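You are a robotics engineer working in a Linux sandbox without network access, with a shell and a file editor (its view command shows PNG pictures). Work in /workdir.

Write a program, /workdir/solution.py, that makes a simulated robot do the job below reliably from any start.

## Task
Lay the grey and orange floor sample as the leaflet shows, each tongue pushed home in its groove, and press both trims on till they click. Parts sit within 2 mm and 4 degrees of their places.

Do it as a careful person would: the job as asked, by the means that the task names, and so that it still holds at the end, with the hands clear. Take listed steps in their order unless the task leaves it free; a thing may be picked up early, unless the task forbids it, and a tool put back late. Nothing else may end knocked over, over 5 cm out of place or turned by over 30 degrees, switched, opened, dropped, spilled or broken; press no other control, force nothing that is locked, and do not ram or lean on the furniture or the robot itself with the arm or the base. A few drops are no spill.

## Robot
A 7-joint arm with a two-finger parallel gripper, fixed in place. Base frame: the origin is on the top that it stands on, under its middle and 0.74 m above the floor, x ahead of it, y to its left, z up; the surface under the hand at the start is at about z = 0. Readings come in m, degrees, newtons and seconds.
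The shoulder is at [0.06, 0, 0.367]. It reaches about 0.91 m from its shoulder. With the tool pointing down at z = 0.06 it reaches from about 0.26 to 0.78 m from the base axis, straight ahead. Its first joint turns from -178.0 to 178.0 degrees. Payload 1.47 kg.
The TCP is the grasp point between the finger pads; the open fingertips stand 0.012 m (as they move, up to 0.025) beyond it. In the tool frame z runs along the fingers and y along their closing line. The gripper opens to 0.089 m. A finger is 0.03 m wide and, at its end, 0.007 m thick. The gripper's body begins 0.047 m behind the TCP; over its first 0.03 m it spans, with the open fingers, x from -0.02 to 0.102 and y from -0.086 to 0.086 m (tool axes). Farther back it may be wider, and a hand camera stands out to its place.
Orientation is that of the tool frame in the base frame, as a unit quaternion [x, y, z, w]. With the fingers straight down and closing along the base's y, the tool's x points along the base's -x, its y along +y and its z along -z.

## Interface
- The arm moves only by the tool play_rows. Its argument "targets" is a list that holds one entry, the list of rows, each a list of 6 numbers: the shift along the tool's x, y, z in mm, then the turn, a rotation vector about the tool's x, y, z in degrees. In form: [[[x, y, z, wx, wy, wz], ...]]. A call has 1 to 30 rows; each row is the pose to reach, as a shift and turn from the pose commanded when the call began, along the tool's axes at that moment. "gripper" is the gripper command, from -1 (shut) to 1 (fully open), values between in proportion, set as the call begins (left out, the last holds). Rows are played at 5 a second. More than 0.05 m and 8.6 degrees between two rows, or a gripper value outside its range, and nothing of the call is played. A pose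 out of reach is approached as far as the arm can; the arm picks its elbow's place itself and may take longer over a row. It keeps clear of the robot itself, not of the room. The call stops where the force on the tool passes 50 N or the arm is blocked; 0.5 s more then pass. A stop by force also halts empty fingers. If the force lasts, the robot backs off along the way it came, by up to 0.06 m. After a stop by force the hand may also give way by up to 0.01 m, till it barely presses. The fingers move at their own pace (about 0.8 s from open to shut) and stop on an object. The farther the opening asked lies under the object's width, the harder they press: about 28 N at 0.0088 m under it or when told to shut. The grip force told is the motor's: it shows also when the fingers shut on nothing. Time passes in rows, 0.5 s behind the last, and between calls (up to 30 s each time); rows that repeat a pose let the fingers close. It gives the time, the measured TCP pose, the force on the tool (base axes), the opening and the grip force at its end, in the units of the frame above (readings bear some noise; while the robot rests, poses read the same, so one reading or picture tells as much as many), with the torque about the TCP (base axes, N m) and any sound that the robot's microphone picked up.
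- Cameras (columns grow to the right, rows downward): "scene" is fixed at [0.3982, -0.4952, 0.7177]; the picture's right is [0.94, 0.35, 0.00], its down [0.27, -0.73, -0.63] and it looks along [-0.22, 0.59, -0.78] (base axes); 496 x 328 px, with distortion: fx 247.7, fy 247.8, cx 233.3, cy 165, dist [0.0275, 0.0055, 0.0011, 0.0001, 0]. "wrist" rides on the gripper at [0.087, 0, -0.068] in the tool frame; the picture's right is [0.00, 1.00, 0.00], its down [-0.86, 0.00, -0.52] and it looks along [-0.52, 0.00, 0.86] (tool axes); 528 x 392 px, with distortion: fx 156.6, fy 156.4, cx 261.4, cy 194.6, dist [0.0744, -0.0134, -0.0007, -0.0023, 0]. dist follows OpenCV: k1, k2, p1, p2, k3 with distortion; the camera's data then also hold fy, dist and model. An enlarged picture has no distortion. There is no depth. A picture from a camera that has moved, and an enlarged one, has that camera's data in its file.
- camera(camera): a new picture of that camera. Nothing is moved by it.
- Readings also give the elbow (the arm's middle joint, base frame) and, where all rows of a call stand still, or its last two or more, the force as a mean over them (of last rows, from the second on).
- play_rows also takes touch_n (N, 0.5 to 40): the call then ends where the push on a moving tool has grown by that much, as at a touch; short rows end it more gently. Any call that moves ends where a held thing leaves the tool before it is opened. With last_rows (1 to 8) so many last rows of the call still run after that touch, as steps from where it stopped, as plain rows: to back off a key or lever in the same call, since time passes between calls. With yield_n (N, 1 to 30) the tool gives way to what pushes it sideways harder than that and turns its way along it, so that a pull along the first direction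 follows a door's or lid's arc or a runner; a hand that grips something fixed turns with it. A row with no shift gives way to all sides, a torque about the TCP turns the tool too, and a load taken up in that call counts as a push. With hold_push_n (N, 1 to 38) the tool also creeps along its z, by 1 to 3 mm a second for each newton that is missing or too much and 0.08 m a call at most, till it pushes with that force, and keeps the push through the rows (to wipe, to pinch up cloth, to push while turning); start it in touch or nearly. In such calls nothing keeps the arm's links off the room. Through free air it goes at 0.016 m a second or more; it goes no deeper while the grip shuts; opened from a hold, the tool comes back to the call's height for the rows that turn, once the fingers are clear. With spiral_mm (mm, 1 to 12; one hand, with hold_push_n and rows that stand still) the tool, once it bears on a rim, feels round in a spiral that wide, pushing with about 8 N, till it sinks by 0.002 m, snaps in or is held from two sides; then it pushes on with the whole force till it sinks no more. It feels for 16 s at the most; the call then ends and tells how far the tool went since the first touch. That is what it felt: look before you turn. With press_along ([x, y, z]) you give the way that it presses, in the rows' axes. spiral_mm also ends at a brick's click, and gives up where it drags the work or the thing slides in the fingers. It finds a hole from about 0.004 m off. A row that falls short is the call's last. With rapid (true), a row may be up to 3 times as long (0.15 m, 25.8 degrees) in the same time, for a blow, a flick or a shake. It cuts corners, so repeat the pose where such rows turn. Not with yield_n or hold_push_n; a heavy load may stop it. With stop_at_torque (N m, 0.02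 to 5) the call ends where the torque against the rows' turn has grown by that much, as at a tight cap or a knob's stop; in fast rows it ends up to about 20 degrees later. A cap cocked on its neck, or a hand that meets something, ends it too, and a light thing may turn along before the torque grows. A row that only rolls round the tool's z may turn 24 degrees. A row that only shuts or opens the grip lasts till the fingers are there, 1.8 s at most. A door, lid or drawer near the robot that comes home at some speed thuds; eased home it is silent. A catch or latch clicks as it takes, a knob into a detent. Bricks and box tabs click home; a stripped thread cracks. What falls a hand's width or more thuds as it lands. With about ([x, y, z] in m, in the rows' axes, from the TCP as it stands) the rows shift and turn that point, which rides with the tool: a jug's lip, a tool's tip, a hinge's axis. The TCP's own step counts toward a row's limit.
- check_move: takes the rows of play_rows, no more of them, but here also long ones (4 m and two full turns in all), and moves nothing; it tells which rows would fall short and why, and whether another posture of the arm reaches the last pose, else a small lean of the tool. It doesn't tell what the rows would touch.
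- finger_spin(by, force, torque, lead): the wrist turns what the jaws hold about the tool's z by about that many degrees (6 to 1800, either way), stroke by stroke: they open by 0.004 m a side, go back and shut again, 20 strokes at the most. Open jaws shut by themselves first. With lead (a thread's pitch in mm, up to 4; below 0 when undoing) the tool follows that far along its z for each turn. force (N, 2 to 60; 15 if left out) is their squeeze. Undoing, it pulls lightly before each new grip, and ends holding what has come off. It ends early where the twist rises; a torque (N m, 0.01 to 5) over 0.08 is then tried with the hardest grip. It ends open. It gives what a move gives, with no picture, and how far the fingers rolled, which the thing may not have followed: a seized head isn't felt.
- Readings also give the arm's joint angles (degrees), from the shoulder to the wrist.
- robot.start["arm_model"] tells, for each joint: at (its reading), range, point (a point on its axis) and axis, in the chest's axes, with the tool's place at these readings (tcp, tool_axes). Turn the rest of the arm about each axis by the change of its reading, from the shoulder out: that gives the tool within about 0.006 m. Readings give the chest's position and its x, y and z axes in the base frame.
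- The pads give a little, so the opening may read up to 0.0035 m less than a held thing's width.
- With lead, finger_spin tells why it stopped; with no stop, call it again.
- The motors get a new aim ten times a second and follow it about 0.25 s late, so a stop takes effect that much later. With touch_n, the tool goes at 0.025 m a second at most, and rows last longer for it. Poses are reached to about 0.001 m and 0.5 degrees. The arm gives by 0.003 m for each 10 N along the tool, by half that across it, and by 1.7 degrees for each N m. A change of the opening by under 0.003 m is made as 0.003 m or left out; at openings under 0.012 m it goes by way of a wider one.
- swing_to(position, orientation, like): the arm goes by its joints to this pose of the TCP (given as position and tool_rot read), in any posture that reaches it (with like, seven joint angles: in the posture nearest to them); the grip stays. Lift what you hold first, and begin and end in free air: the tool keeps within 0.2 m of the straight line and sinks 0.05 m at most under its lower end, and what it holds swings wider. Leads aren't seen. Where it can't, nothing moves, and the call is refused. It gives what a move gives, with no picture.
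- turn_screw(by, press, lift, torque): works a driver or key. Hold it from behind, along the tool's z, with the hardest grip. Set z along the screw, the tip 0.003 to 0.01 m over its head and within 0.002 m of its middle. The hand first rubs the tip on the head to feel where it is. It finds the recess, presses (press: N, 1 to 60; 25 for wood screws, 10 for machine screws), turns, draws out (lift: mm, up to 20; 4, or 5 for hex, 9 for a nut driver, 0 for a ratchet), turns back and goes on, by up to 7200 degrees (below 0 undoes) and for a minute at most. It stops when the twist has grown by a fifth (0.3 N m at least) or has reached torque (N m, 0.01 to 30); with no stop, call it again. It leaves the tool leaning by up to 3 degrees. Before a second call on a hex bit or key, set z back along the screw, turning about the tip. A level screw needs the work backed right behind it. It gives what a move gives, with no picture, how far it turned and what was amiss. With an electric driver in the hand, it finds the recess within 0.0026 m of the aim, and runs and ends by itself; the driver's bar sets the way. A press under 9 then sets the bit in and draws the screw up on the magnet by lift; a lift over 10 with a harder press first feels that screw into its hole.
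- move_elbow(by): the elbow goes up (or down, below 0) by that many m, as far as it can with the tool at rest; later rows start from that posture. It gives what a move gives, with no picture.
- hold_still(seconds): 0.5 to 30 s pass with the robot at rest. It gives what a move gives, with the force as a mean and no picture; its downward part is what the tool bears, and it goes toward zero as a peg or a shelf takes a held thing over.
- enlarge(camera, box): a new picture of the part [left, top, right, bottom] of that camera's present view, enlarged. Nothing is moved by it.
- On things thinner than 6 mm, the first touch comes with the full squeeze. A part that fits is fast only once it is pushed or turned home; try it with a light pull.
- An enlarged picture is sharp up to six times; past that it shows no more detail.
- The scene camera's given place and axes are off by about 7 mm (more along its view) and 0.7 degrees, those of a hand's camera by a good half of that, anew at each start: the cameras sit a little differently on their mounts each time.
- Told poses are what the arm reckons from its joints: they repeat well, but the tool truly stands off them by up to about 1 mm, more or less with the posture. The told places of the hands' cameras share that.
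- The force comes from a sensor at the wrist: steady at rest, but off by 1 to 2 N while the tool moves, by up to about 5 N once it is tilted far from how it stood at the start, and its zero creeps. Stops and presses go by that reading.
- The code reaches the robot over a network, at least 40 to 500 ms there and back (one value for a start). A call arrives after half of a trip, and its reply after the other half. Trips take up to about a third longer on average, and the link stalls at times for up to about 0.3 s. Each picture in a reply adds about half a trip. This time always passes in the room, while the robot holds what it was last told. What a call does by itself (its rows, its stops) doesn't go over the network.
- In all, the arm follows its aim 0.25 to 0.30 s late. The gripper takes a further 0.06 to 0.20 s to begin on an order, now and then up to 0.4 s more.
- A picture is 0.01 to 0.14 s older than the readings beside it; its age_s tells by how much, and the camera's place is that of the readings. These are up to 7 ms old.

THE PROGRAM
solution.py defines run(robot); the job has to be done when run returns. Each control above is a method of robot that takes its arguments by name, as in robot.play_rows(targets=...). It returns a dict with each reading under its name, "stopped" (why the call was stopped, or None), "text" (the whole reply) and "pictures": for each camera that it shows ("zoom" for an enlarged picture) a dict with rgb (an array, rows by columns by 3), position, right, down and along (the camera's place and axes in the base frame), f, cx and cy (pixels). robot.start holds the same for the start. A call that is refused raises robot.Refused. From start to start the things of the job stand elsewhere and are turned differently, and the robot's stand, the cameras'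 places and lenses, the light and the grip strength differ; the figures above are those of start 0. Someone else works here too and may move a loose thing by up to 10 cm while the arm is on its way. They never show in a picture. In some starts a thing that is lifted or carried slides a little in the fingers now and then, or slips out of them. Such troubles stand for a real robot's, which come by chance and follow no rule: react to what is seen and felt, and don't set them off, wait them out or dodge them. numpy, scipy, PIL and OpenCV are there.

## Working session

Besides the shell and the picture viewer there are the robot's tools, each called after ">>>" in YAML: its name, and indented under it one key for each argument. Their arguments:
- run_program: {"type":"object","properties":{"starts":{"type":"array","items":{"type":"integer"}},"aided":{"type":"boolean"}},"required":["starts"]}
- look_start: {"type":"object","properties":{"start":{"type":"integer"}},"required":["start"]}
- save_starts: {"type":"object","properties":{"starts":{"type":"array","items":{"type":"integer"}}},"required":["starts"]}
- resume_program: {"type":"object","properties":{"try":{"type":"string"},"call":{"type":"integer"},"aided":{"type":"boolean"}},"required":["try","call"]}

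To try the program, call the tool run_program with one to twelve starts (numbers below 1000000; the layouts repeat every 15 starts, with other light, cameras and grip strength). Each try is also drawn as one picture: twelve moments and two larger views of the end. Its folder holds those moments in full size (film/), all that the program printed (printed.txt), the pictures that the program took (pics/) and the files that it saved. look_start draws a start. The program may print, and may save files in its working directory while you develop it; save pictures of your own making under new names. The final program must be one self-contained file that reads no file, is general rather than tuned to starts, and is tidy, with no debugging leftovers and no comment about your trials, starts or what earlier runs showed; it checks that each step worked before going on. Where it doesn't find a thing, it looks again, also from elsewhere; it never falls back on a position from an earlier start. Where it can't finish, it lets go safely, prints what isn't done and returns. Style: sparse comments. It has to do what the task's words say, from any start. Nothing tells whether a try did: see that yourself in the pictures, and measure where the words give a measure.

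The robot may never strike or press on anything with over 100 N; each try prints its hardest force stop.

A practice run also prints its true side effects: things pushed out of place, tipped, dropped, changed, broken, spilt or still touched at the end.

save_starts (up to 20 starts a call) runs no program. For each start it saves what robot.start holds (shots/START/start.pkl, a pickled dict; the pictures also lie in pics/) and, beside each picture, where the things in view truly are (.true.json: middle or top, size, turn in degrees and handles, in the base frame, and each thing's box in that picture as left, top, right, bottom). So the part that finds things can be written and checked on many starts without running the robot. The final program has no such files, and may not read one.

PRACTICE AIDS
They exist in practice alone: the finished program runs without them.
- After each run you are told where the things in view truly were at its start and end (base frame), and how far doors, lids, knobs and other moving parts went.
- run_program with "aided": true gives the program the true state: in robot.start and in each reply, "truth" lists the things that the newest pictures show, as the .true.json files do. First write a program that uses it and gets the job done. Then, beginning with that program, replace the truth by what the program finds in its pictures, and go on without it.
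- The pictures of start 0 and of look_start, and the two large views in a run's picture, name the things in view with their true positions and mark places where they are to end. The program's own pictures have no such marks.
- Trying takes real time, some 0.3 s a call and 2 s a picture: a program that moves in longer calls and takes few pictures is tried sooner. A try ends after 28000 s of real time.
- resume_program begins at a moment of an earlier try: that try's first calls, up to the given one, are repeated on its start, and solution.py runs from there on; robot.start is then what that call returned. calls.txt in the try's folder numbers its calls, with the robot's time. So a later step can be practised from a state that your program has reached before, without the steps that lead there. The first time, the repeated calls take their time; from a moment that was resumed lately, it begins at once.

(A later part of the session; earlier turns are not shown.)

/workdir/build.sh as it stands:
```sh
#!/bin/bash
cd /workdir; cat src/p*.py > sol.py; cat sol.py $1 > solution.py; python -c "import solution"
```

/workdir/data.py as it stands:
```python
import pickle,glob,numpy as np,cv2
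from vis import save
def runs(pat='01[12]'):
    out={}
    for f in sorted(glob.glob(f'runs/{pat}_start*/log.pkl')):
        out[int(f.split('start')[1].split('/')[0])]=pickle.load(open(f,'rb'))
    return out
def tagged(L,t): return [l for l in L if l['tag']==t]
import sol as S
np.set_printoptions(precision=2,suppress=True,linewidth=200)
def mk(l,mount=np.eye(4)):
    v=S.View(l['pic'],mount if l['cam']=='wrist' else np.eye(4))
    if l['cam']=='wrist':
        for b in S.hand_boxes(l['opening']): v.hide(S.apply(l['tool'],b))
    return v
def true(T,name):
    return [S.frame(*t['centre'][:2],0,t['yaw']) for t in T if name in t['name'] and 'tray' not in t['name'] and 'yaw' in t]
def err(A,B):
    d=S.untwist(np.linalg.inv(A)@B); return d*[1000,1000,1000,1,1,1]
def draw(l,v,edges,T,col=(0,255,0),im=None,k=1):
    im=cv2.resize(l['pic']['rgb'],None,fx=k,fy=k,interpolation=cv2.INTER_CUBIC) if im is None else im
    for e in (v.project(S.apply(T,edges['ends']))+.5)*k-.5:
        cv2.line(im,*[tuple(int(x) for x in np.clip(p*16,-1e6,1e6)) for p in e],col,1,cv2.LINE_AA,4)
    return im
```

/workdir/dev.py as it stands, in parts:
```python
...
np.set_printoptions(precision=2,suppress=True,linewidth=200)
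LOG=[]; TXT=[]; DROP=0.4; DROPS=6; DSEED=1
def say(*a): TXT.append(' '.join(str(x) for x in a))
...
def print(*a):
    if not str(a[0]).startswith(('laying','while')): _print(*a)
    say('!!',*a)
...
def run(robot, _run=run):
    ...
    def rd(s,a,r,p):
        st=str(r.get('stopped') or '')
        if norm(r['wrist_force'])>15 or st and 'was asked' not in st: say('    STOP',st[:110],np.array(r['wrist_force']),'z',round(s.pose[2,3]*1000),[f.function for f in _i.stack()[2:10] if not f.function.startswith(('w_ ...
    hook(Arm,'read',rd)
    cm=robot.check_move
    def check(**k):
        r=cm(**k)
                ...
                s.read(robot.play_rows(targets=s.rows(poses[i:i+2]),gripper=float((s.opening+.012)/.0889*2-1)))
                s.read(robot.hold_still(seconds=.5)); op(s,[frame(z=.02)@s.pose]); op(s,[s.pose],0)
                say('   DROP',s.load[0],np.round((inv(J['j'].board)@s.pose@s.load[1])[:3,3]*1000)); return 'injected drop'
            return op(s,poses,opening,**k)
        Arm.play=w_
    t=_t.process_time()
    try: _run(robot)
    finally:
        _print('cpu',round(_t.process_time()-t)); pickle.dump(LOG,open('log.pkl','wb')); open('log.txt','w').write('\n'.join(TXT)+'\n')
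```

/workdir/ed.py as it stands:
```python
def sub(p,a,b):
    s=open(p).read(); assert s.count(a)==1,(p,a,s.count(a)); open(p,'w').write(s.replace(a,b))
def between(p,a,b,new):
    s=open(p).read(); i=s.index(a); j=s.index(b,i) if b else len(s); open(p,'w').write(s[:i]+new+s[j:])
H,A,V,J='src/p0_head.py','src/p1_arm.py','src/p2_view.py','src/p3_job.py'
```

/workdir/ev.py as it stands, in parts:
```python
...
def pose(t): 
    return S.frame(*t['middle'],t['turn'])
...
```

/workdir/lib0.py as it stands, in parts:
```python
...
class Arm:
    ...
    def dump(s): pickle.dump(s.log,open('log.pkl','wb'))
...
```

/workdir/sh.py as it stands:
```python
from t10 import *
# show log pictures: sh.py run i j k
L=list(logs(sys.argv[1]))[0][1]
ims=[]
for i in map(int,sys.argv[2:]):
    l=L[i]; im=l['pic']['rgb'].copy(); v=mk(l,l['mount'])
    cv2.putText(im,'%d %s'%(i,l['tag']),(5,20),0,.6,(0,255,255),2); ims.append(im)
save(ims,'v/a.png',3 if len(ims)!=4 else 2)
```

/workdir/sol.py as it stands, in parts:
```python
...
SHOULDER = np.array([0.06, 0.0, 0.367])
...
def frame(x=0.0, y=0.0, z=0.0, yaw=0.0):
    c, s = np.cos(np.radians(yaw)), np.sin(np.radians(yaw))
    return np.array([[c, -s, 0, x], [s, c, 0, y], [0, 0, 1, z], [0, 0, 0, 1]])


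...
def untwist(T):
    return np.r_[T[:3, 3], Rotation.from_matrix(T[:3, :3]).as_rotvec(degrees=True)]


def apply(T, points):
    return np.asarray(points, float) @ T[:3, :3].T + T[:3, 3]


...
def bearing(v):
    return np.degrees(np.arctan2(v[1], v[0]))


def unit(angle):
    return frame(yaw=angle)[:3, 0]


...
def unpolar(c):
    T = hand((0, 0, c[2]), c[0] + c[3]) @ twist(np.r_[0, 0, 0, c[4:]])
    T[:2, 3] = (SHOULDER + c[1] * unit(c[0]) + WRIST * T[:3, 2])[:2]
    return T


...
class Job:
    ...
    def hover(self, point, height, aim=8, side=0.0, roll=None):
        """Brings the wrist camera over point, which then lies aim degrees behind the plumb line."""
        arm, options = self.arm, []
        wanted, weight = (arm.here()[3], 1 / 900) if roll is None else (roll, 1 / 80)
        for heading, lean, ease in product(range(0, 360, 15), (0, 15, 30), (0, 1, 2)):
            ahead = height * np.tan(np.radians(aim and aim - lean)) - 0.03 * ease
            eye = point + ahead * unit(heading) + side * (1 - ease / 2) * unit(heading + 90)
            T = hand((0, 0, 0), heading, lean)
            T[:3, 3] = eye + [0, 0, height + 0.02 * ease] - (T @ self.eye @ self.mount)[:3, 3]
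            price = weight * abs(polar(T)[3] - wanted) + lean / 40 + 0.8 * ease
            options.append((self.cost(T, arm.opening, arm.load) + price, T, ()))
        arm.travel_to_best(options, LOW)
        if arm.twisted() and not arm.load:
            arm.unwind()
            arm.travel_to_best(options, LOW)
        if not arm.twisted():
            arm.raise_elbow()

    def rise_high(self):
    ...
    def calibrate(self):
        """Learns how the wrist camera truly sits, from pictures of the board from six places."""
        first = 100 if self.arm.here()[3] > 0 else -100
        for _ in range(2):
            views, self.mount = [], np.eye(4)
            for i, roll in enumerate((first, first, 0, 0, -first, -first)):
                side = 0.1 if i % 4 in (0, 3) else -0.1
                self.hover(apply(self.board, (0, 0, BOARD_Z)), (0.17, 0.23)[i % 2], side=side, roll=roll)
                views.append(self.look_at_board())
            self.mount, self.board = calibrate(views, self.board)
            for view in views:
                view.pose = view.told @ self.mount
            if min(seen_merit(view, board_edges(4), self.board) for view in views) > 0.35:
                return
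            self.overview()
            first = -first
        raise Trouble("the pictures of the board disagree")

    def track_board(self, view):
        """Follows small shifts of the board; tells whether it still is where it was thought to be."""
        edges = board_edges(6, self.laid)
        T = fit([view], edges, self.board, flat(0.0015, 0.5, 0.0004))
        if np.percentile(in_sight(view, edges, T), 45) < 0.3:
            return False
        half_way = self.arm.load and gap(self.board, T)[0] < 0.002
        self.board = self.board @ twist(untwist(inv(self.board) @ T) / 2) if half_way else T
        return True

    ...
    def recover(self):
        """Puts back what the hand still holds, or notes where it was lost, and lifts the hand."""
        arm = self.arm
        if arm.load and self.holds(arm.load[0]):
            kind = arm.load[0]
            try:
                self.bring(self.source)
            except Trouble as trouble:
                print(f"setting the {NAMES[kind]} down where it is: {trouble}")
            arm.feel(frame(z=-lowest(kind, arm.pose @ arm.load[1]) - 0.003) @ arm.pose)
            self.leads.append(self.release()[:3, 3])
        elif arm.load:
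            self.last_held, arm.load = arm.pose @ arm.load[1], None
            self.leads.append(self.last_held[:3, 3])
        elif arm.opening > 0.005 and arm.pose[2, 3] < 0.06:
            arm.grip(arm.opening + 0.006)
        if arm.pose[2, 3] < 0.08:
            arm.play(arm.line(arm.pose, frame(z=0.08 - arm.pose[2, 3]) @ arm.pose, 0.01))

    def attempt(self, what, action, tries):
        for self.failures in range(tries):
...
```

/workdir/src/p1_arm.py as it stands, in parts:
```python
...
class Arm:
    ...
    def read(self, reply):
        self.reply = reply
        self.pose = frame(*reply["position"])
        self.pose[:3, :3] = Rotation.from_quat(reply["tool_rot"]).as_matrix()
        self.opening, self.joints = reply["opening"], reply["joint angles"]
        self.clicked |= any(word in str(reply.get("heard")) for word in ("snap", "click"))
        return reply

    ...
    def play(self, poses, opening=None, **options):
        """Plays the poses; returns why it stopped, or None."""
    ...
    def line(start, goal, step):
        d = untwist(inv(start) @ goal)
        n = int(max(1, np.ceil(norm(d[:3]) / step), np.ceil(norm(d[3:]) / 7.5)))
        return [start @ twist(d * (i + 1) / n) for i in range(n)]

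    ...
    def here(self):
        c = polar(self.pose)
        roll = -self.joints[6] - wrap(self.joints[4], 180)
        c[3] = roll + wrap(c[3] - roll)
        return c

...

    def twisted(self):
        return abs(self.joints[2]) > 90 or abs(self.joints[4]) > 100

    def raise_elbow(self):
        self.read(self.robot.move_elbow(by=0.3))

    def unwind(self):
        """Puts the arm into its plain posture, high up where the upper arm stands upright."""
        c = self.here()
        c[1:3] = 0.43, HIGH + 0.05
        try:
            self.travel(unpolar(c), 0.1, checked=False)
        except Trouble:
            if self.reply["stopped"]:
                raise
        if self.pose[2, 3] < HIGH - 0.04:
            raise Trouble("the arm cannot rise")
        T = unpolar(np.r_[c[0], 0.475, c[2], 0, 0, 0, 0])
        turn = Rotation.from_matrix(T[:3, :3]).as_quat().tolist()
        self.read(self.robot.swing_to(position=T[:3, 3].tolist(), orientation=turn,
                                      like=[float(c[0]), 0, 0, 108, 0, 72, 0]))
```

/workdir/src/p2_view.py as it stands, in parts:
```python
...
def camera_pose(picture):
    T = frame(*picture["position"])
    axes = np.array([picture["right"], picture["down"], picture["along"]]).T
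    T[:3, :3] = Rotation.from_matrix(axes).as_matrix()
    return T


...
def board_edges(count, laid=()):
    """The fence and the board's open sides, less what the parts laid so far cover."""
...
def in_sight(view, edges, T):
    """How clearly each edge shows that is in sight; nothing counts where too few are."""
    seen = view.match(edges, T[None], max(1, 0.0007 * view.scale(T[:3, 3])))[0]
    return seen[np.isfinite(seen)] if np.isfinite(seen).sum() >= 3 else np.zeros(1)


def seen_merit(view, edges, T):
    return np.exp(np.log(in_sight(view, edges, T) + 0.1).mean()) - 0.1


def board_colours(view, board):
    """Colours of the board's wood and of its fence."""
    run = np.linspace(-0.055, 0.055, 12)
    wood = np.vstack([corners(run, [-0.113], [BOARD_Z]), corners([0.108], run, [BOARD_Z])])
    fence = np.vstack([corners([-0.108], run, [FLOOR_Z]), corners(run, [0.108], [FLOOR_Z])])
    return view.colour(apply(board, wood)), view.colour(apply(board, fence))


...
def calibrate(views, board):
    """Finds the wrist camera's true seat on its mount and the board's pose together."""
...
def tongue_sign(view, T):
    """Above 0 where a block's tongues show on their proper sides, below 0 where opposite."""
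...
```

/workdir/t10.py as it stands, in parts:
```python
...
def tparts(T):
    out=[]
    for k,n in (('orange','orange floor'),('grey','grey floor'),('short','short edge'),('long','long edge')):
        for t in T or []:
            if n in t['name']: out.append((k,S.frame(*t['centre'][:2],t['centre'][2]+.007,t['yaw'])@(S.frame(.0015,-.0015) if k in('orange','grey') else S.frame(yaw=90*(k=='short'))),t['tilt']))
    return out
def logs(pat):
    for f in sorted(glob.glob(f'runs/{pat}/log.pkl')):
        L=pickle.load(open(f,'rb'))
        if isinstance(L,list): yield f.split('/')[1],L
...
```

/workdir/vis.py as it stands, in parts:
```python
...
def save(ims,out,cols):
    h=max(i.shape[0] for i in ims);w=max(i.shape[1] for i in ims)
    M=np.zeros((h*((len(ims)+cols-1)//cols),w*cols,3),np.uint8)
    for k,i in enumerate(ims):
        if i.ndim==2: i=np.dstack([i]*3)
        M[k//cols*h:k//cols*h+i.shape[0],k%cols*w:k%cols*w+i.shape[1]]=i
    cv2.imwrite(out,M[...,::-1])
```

```bash
cd /workdir && cat t10.py | head -60; python - <<'E'
import pickle
L=pickle.load(open('runs/026_start69/log.pkl','rb'))
for i in (93,96,97,100,113,119,121):
    print(i,L[i]['tag'],[t for t in L[i]['truth'] if 'short' in str(t.get('name',t))])
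E
python sh.py 026_start69 96 97 99 100 113 119
```

```text
from data import *
import sys
def tparts(T):
    out=[]
    for k,n in (('orange','orange floor'),('grey','grey floor'),('short','short edge'),('long','long edge')):
        for t in T or []:
            if n in t['name']: out.append((k,S.frame(*t['centre'][:2],t['centre'][2]+.007,t['yaw'])@(S.frame(.0015,-.0015) if k in('orange','grey') else S.frame(yaw=90*(k=='short'))),t['tilt']))
    return out
def logs(pat):
    for f in sorted(glob.glob(f'runs/{pat}/log.pkl')):
        L=pickle.load(open(f,'rb'))
        if isinstance(L,list): yield f.split('/')[1],L
def crop(l,v,T,h=.045,n=120):
    t=np.linspace(-h,h,n); X=np.stack([*np.meshgrid(t,-t),np.zeros((n,n))],-1)
    uv=v.project(S.apply(T,X)).astype(np.float32)
    return cv2.remap(np.ascontiguousarray(l['pic']['rgb']),uv,None,cv2.INTER_CUBIC)
if __name__=='__main__':
    C=[]
    for name,L in logs('01[45]*'):
        sc=[(i,l) for i,l in enumerate(L) if l['tag']=='scan']
        for i,l in sc[:7]:
            v=mk(l,l['mount']); c=l['pts'].mean(0); PP=tparts(l['truth'])
            for z in (.018,.034) if np.linalg.norm((c-l['board'][:3,3])[:2])<.25 else (.018,):
                for val,T in S.find_parts(v,'grey',np.r_[c[:2],z],.22,l['wood']):
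                    ok=any(k=='grey' and np.linalg.norm(T[:2,3]-Q[:2,3])<.012 for k,Q,_ in PP)
                    C.append((name,i,ok,val,T))
    pickle.dump(C,open('v/greyc.pkl','wb')); print(len(C),sum(c[2] for c in C))
93 examine [{'name': 'short edge trim', 'centre': [0.68, -0.452, 0.011], 'size': [0.024, 0.186, 0.014], 'yaw': -90.0, 'tilt': 0, 'foot_top_z': [0.004, 0.018]}]
96 scan [{'name': 'short edge trim', 'centre': [0.527, -0.476, 0.016], 'size': [0.024, 0.186, 0.014], 'yaw': 99.0, 'tilt': 174, 'foot_top_z': [0.0, 0.033]}]
97 examine [{'name': 'short edge trim', 'centre': [0.527, -0.476, 0.016], 'size': [0.024, 0.186, 0.014], 'yaw': 99.0, 'tilt': 174, 'foot_top_z': [0.0, 0.033]}]
100 check_load [{'name': 'short edge trim', 'centre': [0.425, -0.414, 0.06], 'size': [0.024, 0.186, 0.014], 'yaw': 98.0, 'tilt': 175, 'foot_top_z': [0.045, 0.076]}]
113 examine [{'name': 'short edge trim', 'centre': [0.531, -0.476, 0.017], 'size': [0.024, 0.186, 0.014], 'yaw': 99.0, 'tilt': 174, 'foot_top_z': [0.0, 0.033]}]
119 inspect [{'name': 'short edge trim', 'centre': [0.428, -0.413, 0.027], 'size': [0.024, 0.186, 0.014], 'yaw': 98.0, 'tilt': 180, 'foot_top_z': [0.02, 0.034]}]
121 inspect [{'name': 'short edge trim', 'centre': [0.429, -0.413, 0.027], 'size': [0.024, 0.186, 0.014], 'yaw': 98.0, 'tilt': 180, 'foot_top_z': [0.02, 0.034]}]
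```

View /workdir/v/a.png

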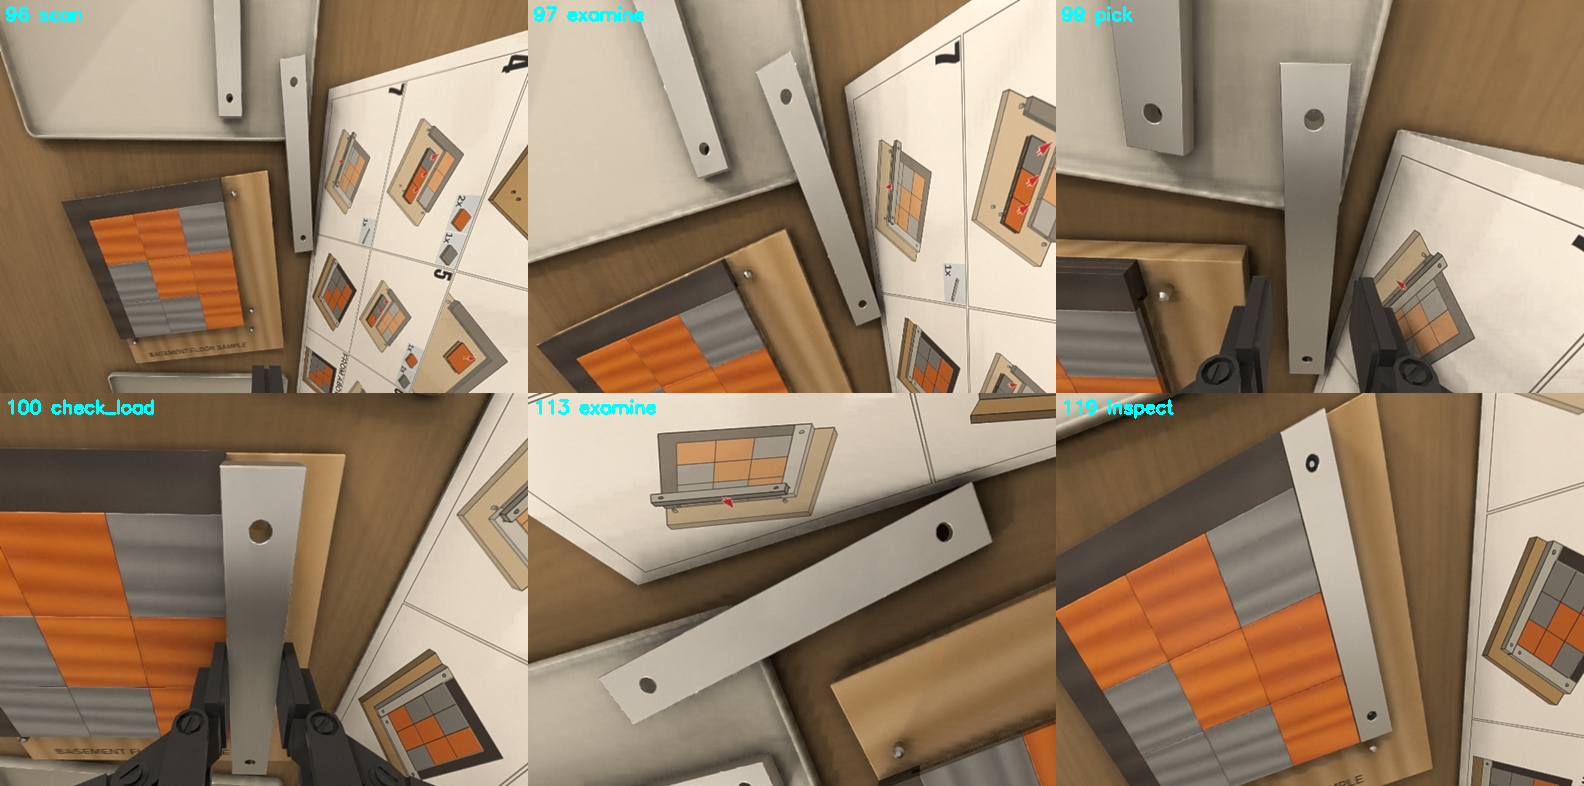

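```bash
cd /workdir && cat data.py | head -40; cat > t34.py <<'E'
from t10 import *
np.set_printoptions(precision=2,suppress=True,linewidth=200)
for name,L in logs(sys.argv[1]):
    idx=[i for i,l in enumerate(L) if l['tag']=='calibrate.board']
    for k in range(0,len(idx),6):
        ls=[L[i] for i in idx[k:k+6]]
        views=[]
        for l in ls:
            v=mk(l,np.eye(4)); views.append(v)
        m,b=S.calibrate(views,ls[0]['board'])
        for v in views: v.pose=v.told@m
        tb=[t for l in ls for t in l['truth'] if t['name']=='sample board'][0]
        print(name,idx[k],S.untwist(m)*[1e3,1e3,1e3,1,1,1],(b[:2,3]-tb['centre'][:2])*1e3,np.array([S.seen_merit(v,S.board_edges(4),b) for v in views]),np.array([np.percentile(S.in_sight(v,S.board_edges(6),b),45) for v in views]))
E
python t34.py 026_start66; python sh.py 026_start66 6 7 8 9 10 11
```

```text
import pickle,glob,numpy as np,cv2
from vis import save
def runs(pat='01[12]'):
    out={}
    for f in sorted(glob.glob(f'runs/{pat}_start*/log.pkl')):
        out[int(f.split('start')[1].split('/')[0])]=pickle.load(open(f,'rb'))
    return out
def tagged(L,t): return [l for l in L if l['tag']==t]
import sol as S
np.set_printoptions(precision=2,suppress=True,linewidth=200)
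def mk(l,mount=np.eye(4)):
    v=S.View(l['pic'],mount if l['cam']=='wrist' else np.eye(4))
    if l['cam']=='wrist':
        for b in S.hand_boxes(l['opening']): v.hide(S.apply(l['tool'],b))
    return v
def true(T,name):
    return [S.frame(*t['centre'][:2],0,t['yaw']) for t in T if name in t['name'] and 'tray' not in t['name'] and 'yaw' in t]
def err(A,B):
    d=S.untwist(np.linalg.inv(A)@B); return d*[1000,1000,1000,1,1,1]
def draw(l,v,edges,T,col=(0,255,0),im=None,k=1):
    im=cv2.resize(l['pic']['rgb'],None,fx=k,fy=k,interpolation=cv2.INTER_CUBIC) if im is None else im
    for e in (v.project(S.apply(T,edges['ends']))+.5)*k-.5:
        cv2.line(im,*[tuple(int(x) for x in np.clip(p*16,-1e6,1e6)) for p in e],col,1,cv2.LINE_AA,4)
    return im
026_start66 6 [ 2.31 -1.81 -5.2  -0.19  0.07 -0.28] [ 0.91 -0.85] [0.6  0.55 0.59 0.55 0.35 0.67] [0.75 0.51 0.73 0.66 0.5  0.69]
026_start66 13 [ 2.22 -1.92 -5.16 -0.17  0.1  -0.31] [ 0.66 -1.36] [0.35 0.66 0.69 0.6  0.57 0.54] [0.53 0.71 0.76 0.67 0.75 0.49]
026_start66 20 [ 2.29 -1.94 -5.19 -0.16  0.1  -0.38] [ 0.71 -1.17] [0.56 0.53 0.56 0.62 0.33 0.67] [0.74 0.5  0.72 0.68 0.51 0.7 ]
026_start66 27 [ 2.04 -1.92 -5.42 -0.19  0.11 -0.29] [ 0.75 -0.96] [0.36 0.67 0.65 0.59 0.56 0.5 ] [0.51 0.71 0.74 0.68 0.75 0.49]
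```

View /workdir/v/a.png

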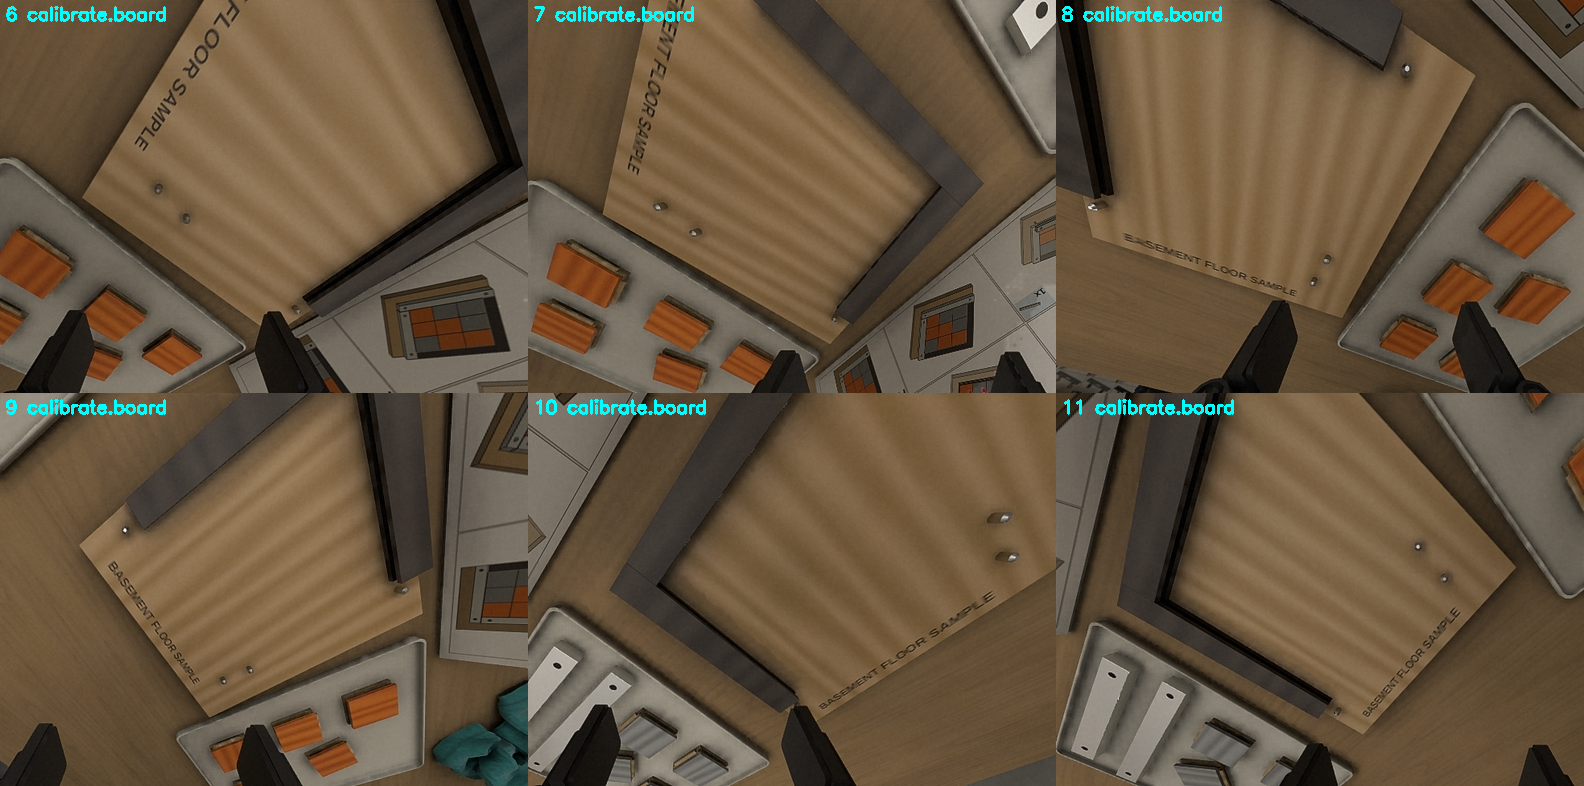

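```bash
cd /workdir && cat > t34.py <<'E'
from t10 import *
R=[]
for name,L in logs(sys.argv[1]):
    idx=[i for i,l in enumerate(L) if l['tag']=='calibrate.board'][-6:]
    if len(idx)<6 or idx[-1]+1>=len(L): continue
    n=L[idx[-1]+1]; views=[mk(L[i],n['mount']) for i in idx]; b=n['board']
    f=lambda b:[np.percentile(S.in_sight(v,S.board_edges(6),b),45) for v in views]
    R.append((min(S.seen_merit(v,S.board_edges(4),b) for v in views),min(f(b)),max(f(b@S.frame(.004,.004))),max(f(b@S.frame(.004,0))),np.median(f(b@S.frame(.002,.002)))))
R=np.array(R); print(len(R)); print(np.percentile(R,[0,5,50,95,100],axis=0))
E
python t34.py '02[2-6]*'; ls runs | wc -l; du -sh runs
```

```text
44
[[0.36 0.45 0.05 0.34 0.2 ]
 [0.37 0.46 0.05 0.36 0.27]
 [0.46 0.49 0.14 0.44 0.34]
 [0.54 0.56 0.3  0.58 0.39]
 [0.57 0.57 0.34 0.73 0.42]]
91
7.5G	runs
```

```bash
cd /workdir && python - <<'E'
import cv2,numpy as np,glob
from vis import save
ims=[]
for k in range(15):
    im=cv2.imread(glob.glob(f'shots/{k}/pics/*scene.png')[0])[...,::-1].copy()
    cv2.putText(im,str(k),(5,22),0,.8,(0,255,255),2); ims.append(im)
save(ims,'v/a.png',4)
E
```

```text
(no output)
```

View /workdir/v/a.png

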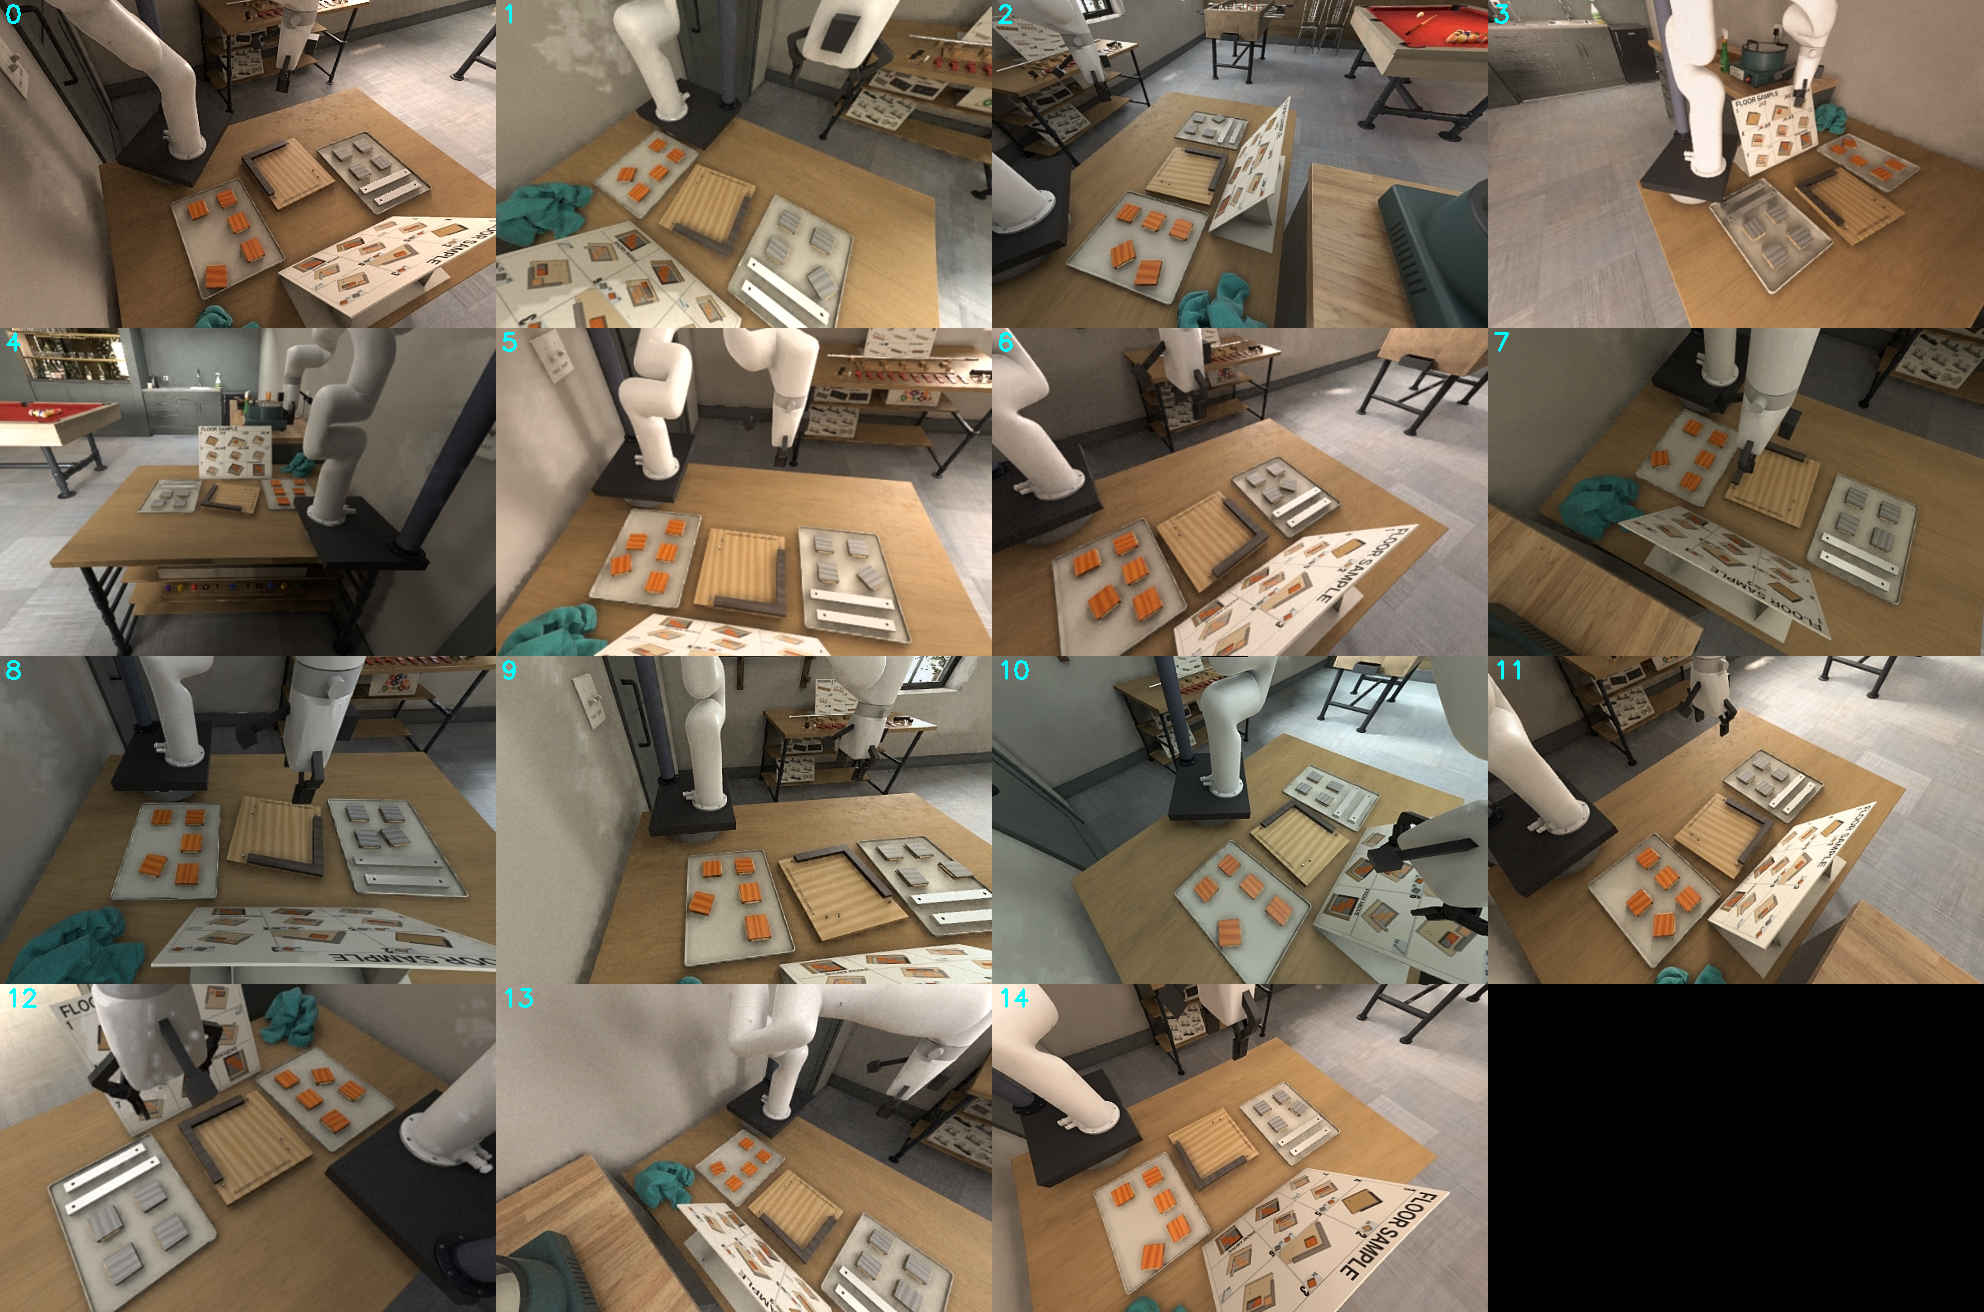

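```bash
cd /workdir && cat > t35.py <<'E'
import pickle,numpy as np,cv2,sol as S
from vis import save
ims=[]
for k in (4,9,10,5):
    s=pickle.load(open(f'shots/{k}/start.pkl','rb')); p=s['pictures']['scene']; T=S.camera_pose(p)
    im=cv2.resize(p['rgb'],None,fx=2,fy=2,interpolation=cv2.INTER_CUBIC)
    def pr(P):
        L=S.apply(np.linalg.inv(T),P); L=L[L[:,2]>.05]
        if not len(L): return []
        uv,_=cv2.projectPoints(L,np.zeros(3),np.zeros(3),np.array([[p['f'],0,p['cx']],[0,p['f'],p['cy']],[0,0,1.]]),np.array(p['dist']))
        return uv[:,0]*2
    for u in pr([(-.11,.17,z) for z in np.arange(.1,.81,.1)]): cv2.circle(im,tuple(int(x) for x in u),3,(0,255,0),-1)
    for x in (-.1,-.15,-.2,-.25):
        for u in pr([(x,y,0) for y in np.arange(-.6,-.1,.05)]): cv2.circle(im,tuple(int(x) for x in u),2,(255,0,0),-1)
    ims.append(im)
save(ims,'v/a.png',2)
E
python t35.py
```

```text
(no output)
```

View /workdir/v/a.png

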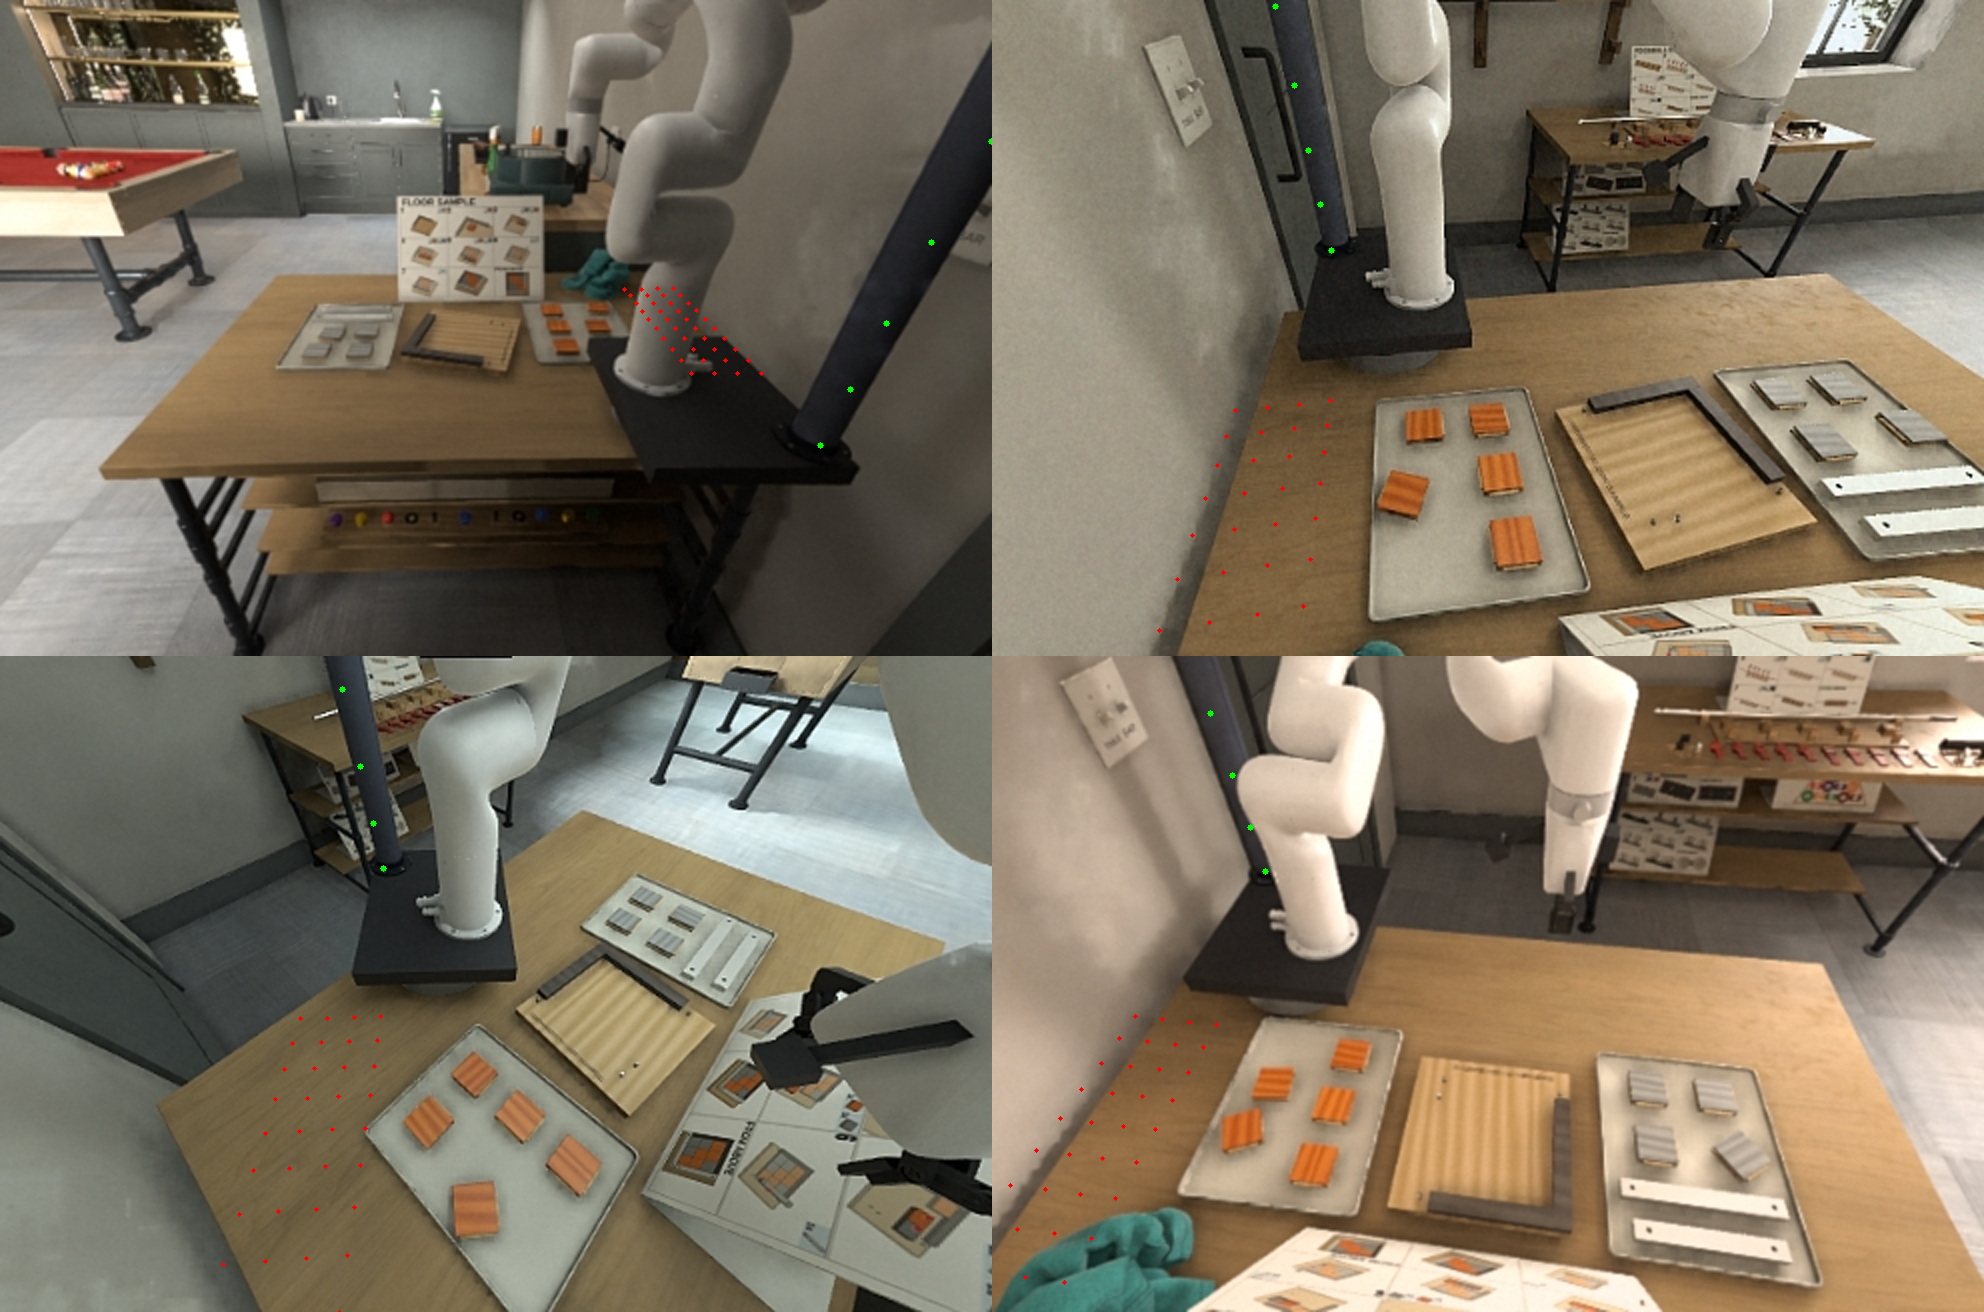

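```bash
cd /workdir && python - <<'E'
from ed import *
between(A,"    def twisted(self):","    def unwind(self):",'''    def twisted(self):
        return abs(self.joints[2]) > 90 or abs(self.joints[4]) > 100

    def swing(self, T, like):
        turn = Rotation.from_matrix(T[:3, :3]).as_quat().tolist()
        self.read(self.robot.swing_to(position=T[:3, 3].tolist(), orientation=turn, like=[float(a) for a in like]))

    def tuck_elbow(self):
        """With the tool at rest, brings an elbow that has drifted sideways back in line, away from walls."""
        for _ in range(4):
            c, joints = self.here(), np.array(self.joints)
            if self.twisted() or abs((self.reply["elbow"] - SHOULDER) @ unit(c[0] + 90)) < 0.04:
                return
            change = ([c[0], 0, 0, 0, 0, 0, -c[3]] - joints) * [1, 0, 1, 0, 1, 0, 1]
            self.swing(self.pose, joints + change * min(1, 30 / abs(change).max()))

''')
between(A,"        T = unpolar(np.r_[c[0], 0.475, c[2], 0, 0, 0, 0])",None,'''        self.swing(unpolar(np.r_[c[0], 0.475, c[2], 0, 0, 0, 0]), (c[0], 0, 0, 108, 0, 72, 0))


''')
sub(J,'''        if not arm.twisted():
            arm.raise_elbow()
''','''        arm.tuck_elbow()
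''')
sub(J,'''            arm.play(arm.line(arm.pose, frame(z=0.08 - arm.pose[2, 3]) @ arm.pose, 0.01))
''','''            arm.play(arm.line(arm.pose, frame(z=0.08 - arm.pose[2, 3]) @ arm.pose, 0.01))
        arm.tuck_elbow()
''')
sub(J,'''            if min(seen_merit(view, board_edges(4), self.board) for view in views) > 0.35:''','''            if min(most_show(view, board_edges(6), self.board) for view in views) > 0.36:''')
sub(J,'''        if np.percentile(in_sight(view, edges, T), 45) < 0.3:''','''        if most_show(view, edges, T) < 0.3:''')
sub(V,'''def board_colours(view, board):''','''def most_show(view, edges, T):
    """The clearness that most of the edges in sight reach."""
    return np.percentile(in_sight(view, edges, T), 45)


def board_colours(view, board):''')
sub('dev.py',"DROP=0.4; DROPS=6; DSEED=1","DROP=0; DROPS=6; DSEED=1; RL=[]")
sub('dev.py',"""        st=str(r.get('stopped') or '')
""","""        st=str(r.get('stopped') or '')
        RL.append(dict(pose=s.pose,joints=r['joint angles'],elbow=r['elbow'],clock=r['clock'],leaflet=s.leaflet,by=[f.function for f in _i.stack()[2:12] if not f.function.startswith(('w_','<'))]))
        if 'leant' in r['text']: say('    STOP LEANT',[l for l in r['text'].split('\\n') if 'leant' in l],r['elbow'])
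""")
sub('dev.py',"pickle.dump(LOG,open('log.pkl','wb'));","pickle.dump(LOG,open('log.pkl','wb')); pickle.dump((robot.start['arm_model'],RL),open('reads.pkl','wb'));")
E
./build.sh dev.py; tail -25 src/p1_arm.py; ls runs | cut -c1-3 | uniq -c; df -h . | tail -1
```

```text
        self.read(self.robot.swing_to(position=T[:3, 3].tolist(), orientation=turn, like=[float(a) for a in like]))

    def tuck_elbow(self):
        """With the tool at rest, brings an elbow that has drifted sideways back in line, away from walls."""
        for _ in range(4):
            c, joints = self.here(), np.array(self.joints)
            if self.twisted() or abs((self.reply["elbow"] - SHOULDER) @ unit(c[0] + 90)) < 0.04:
                return
            change = ([c[0], 0, 0, 0, 0, 0, -c[3]] - joints) * [1, 0, 1, 0, 1, 0, 1]
            self.swing(self.pose, joints + change * min(1, 30 / abs(change).max()))

    def unwind(self):
        """Puts the arm into its plain posture, high up where the upper arm stands upright."""
        c = self.here()
        c[1:3] = 0.43, HIGH + 0.05
        try:
            self.travel(unpolar(c), 0.1, checked=False)
        except Trouble:
            if self.reply["stopped"]:
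                raise
        if self.pose[2, 3] < HIGH - 0.04:
            raise Trouble("the arm cannot rise")
        self.swing(unpolar(np.r_[c[0], 0.475, c[2], 0, 0, 0, 0]), (c[0], 0, 0, 108, 0, 72, 0))


      1 002
      1 003
      1 004
      1 005
      1 007
      1 008
      1 009
      1 010
      2 011
      9 012
      1 013
      1 014
      4 015
      1 016
      1 017
      3 018
      1 019
      6 020
      6 021
      8 022
      1 023
     12 024
     12 025
     12 026
      1 027
      1 028
      1 029
/dev/vda        252G  8.9G   73G  11% /
```

```bash
cd /workdir && python - <<'E'
from t10 import *
L=list(logs('026_start14'))[0][1]
for i in (104,105,106,107,108,110,111,113,114):
    l=L[i]; P=[(k,Q,t) for k,Q,t in tparts(l['truth']) if k=='orange' and (Q[2,3]>.04 or i==104 and Q[2,3]<.02 or i>111 and np.linalg.norm(Q[:2,3]-[.366,-.214])<.02)]
    v=mk(l,l['mount'])
    print(i,l['tag'],[(Q[:3,3]*1000,round(S.bearing(Q[:,0])),t,round(S.tongue_sign(v,Q),2)) for k,Q,t in P])
E
python sh.py 026_start14 105 106 107 108 110 114
```

```text
104 pick [(array([  12.05, -444.45,   18.  ]), 60, 0, np.float64(0.6))]
105 scan [(array([ 315.8 , -315.88,   48.  ]), 77, 0, np.float64(-0.23))]
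106 examine [(array([ 315.8 , -315.88,   48.  ]), 77, 0, np.float64(0.19))]
107 examine [(array([ 315.8 , -315.88,   48.  ]), 77, 0, np.float64(-0.67))]
108 examine [(array([ 315.8 , -315.88,   48.  ]), 77, 0, np.float64(0.19))]
110 pick [(array([ 315.8 , -315.88,   48.  ]), 77, 0, np.float64(-0.3))]
111 check_load [(array([ 385.35, -208.33,   63.  ]), -96, 0, np.float64(0.07))]
113 overview.board [(array([ 367.45, -213.45,   34.  ]), -92, 0, np.float64(-0.03))]
114 inspect [(array([ 367.45, -213.45,   34.  ]), -92, 0, np.float64(0.06))]
```

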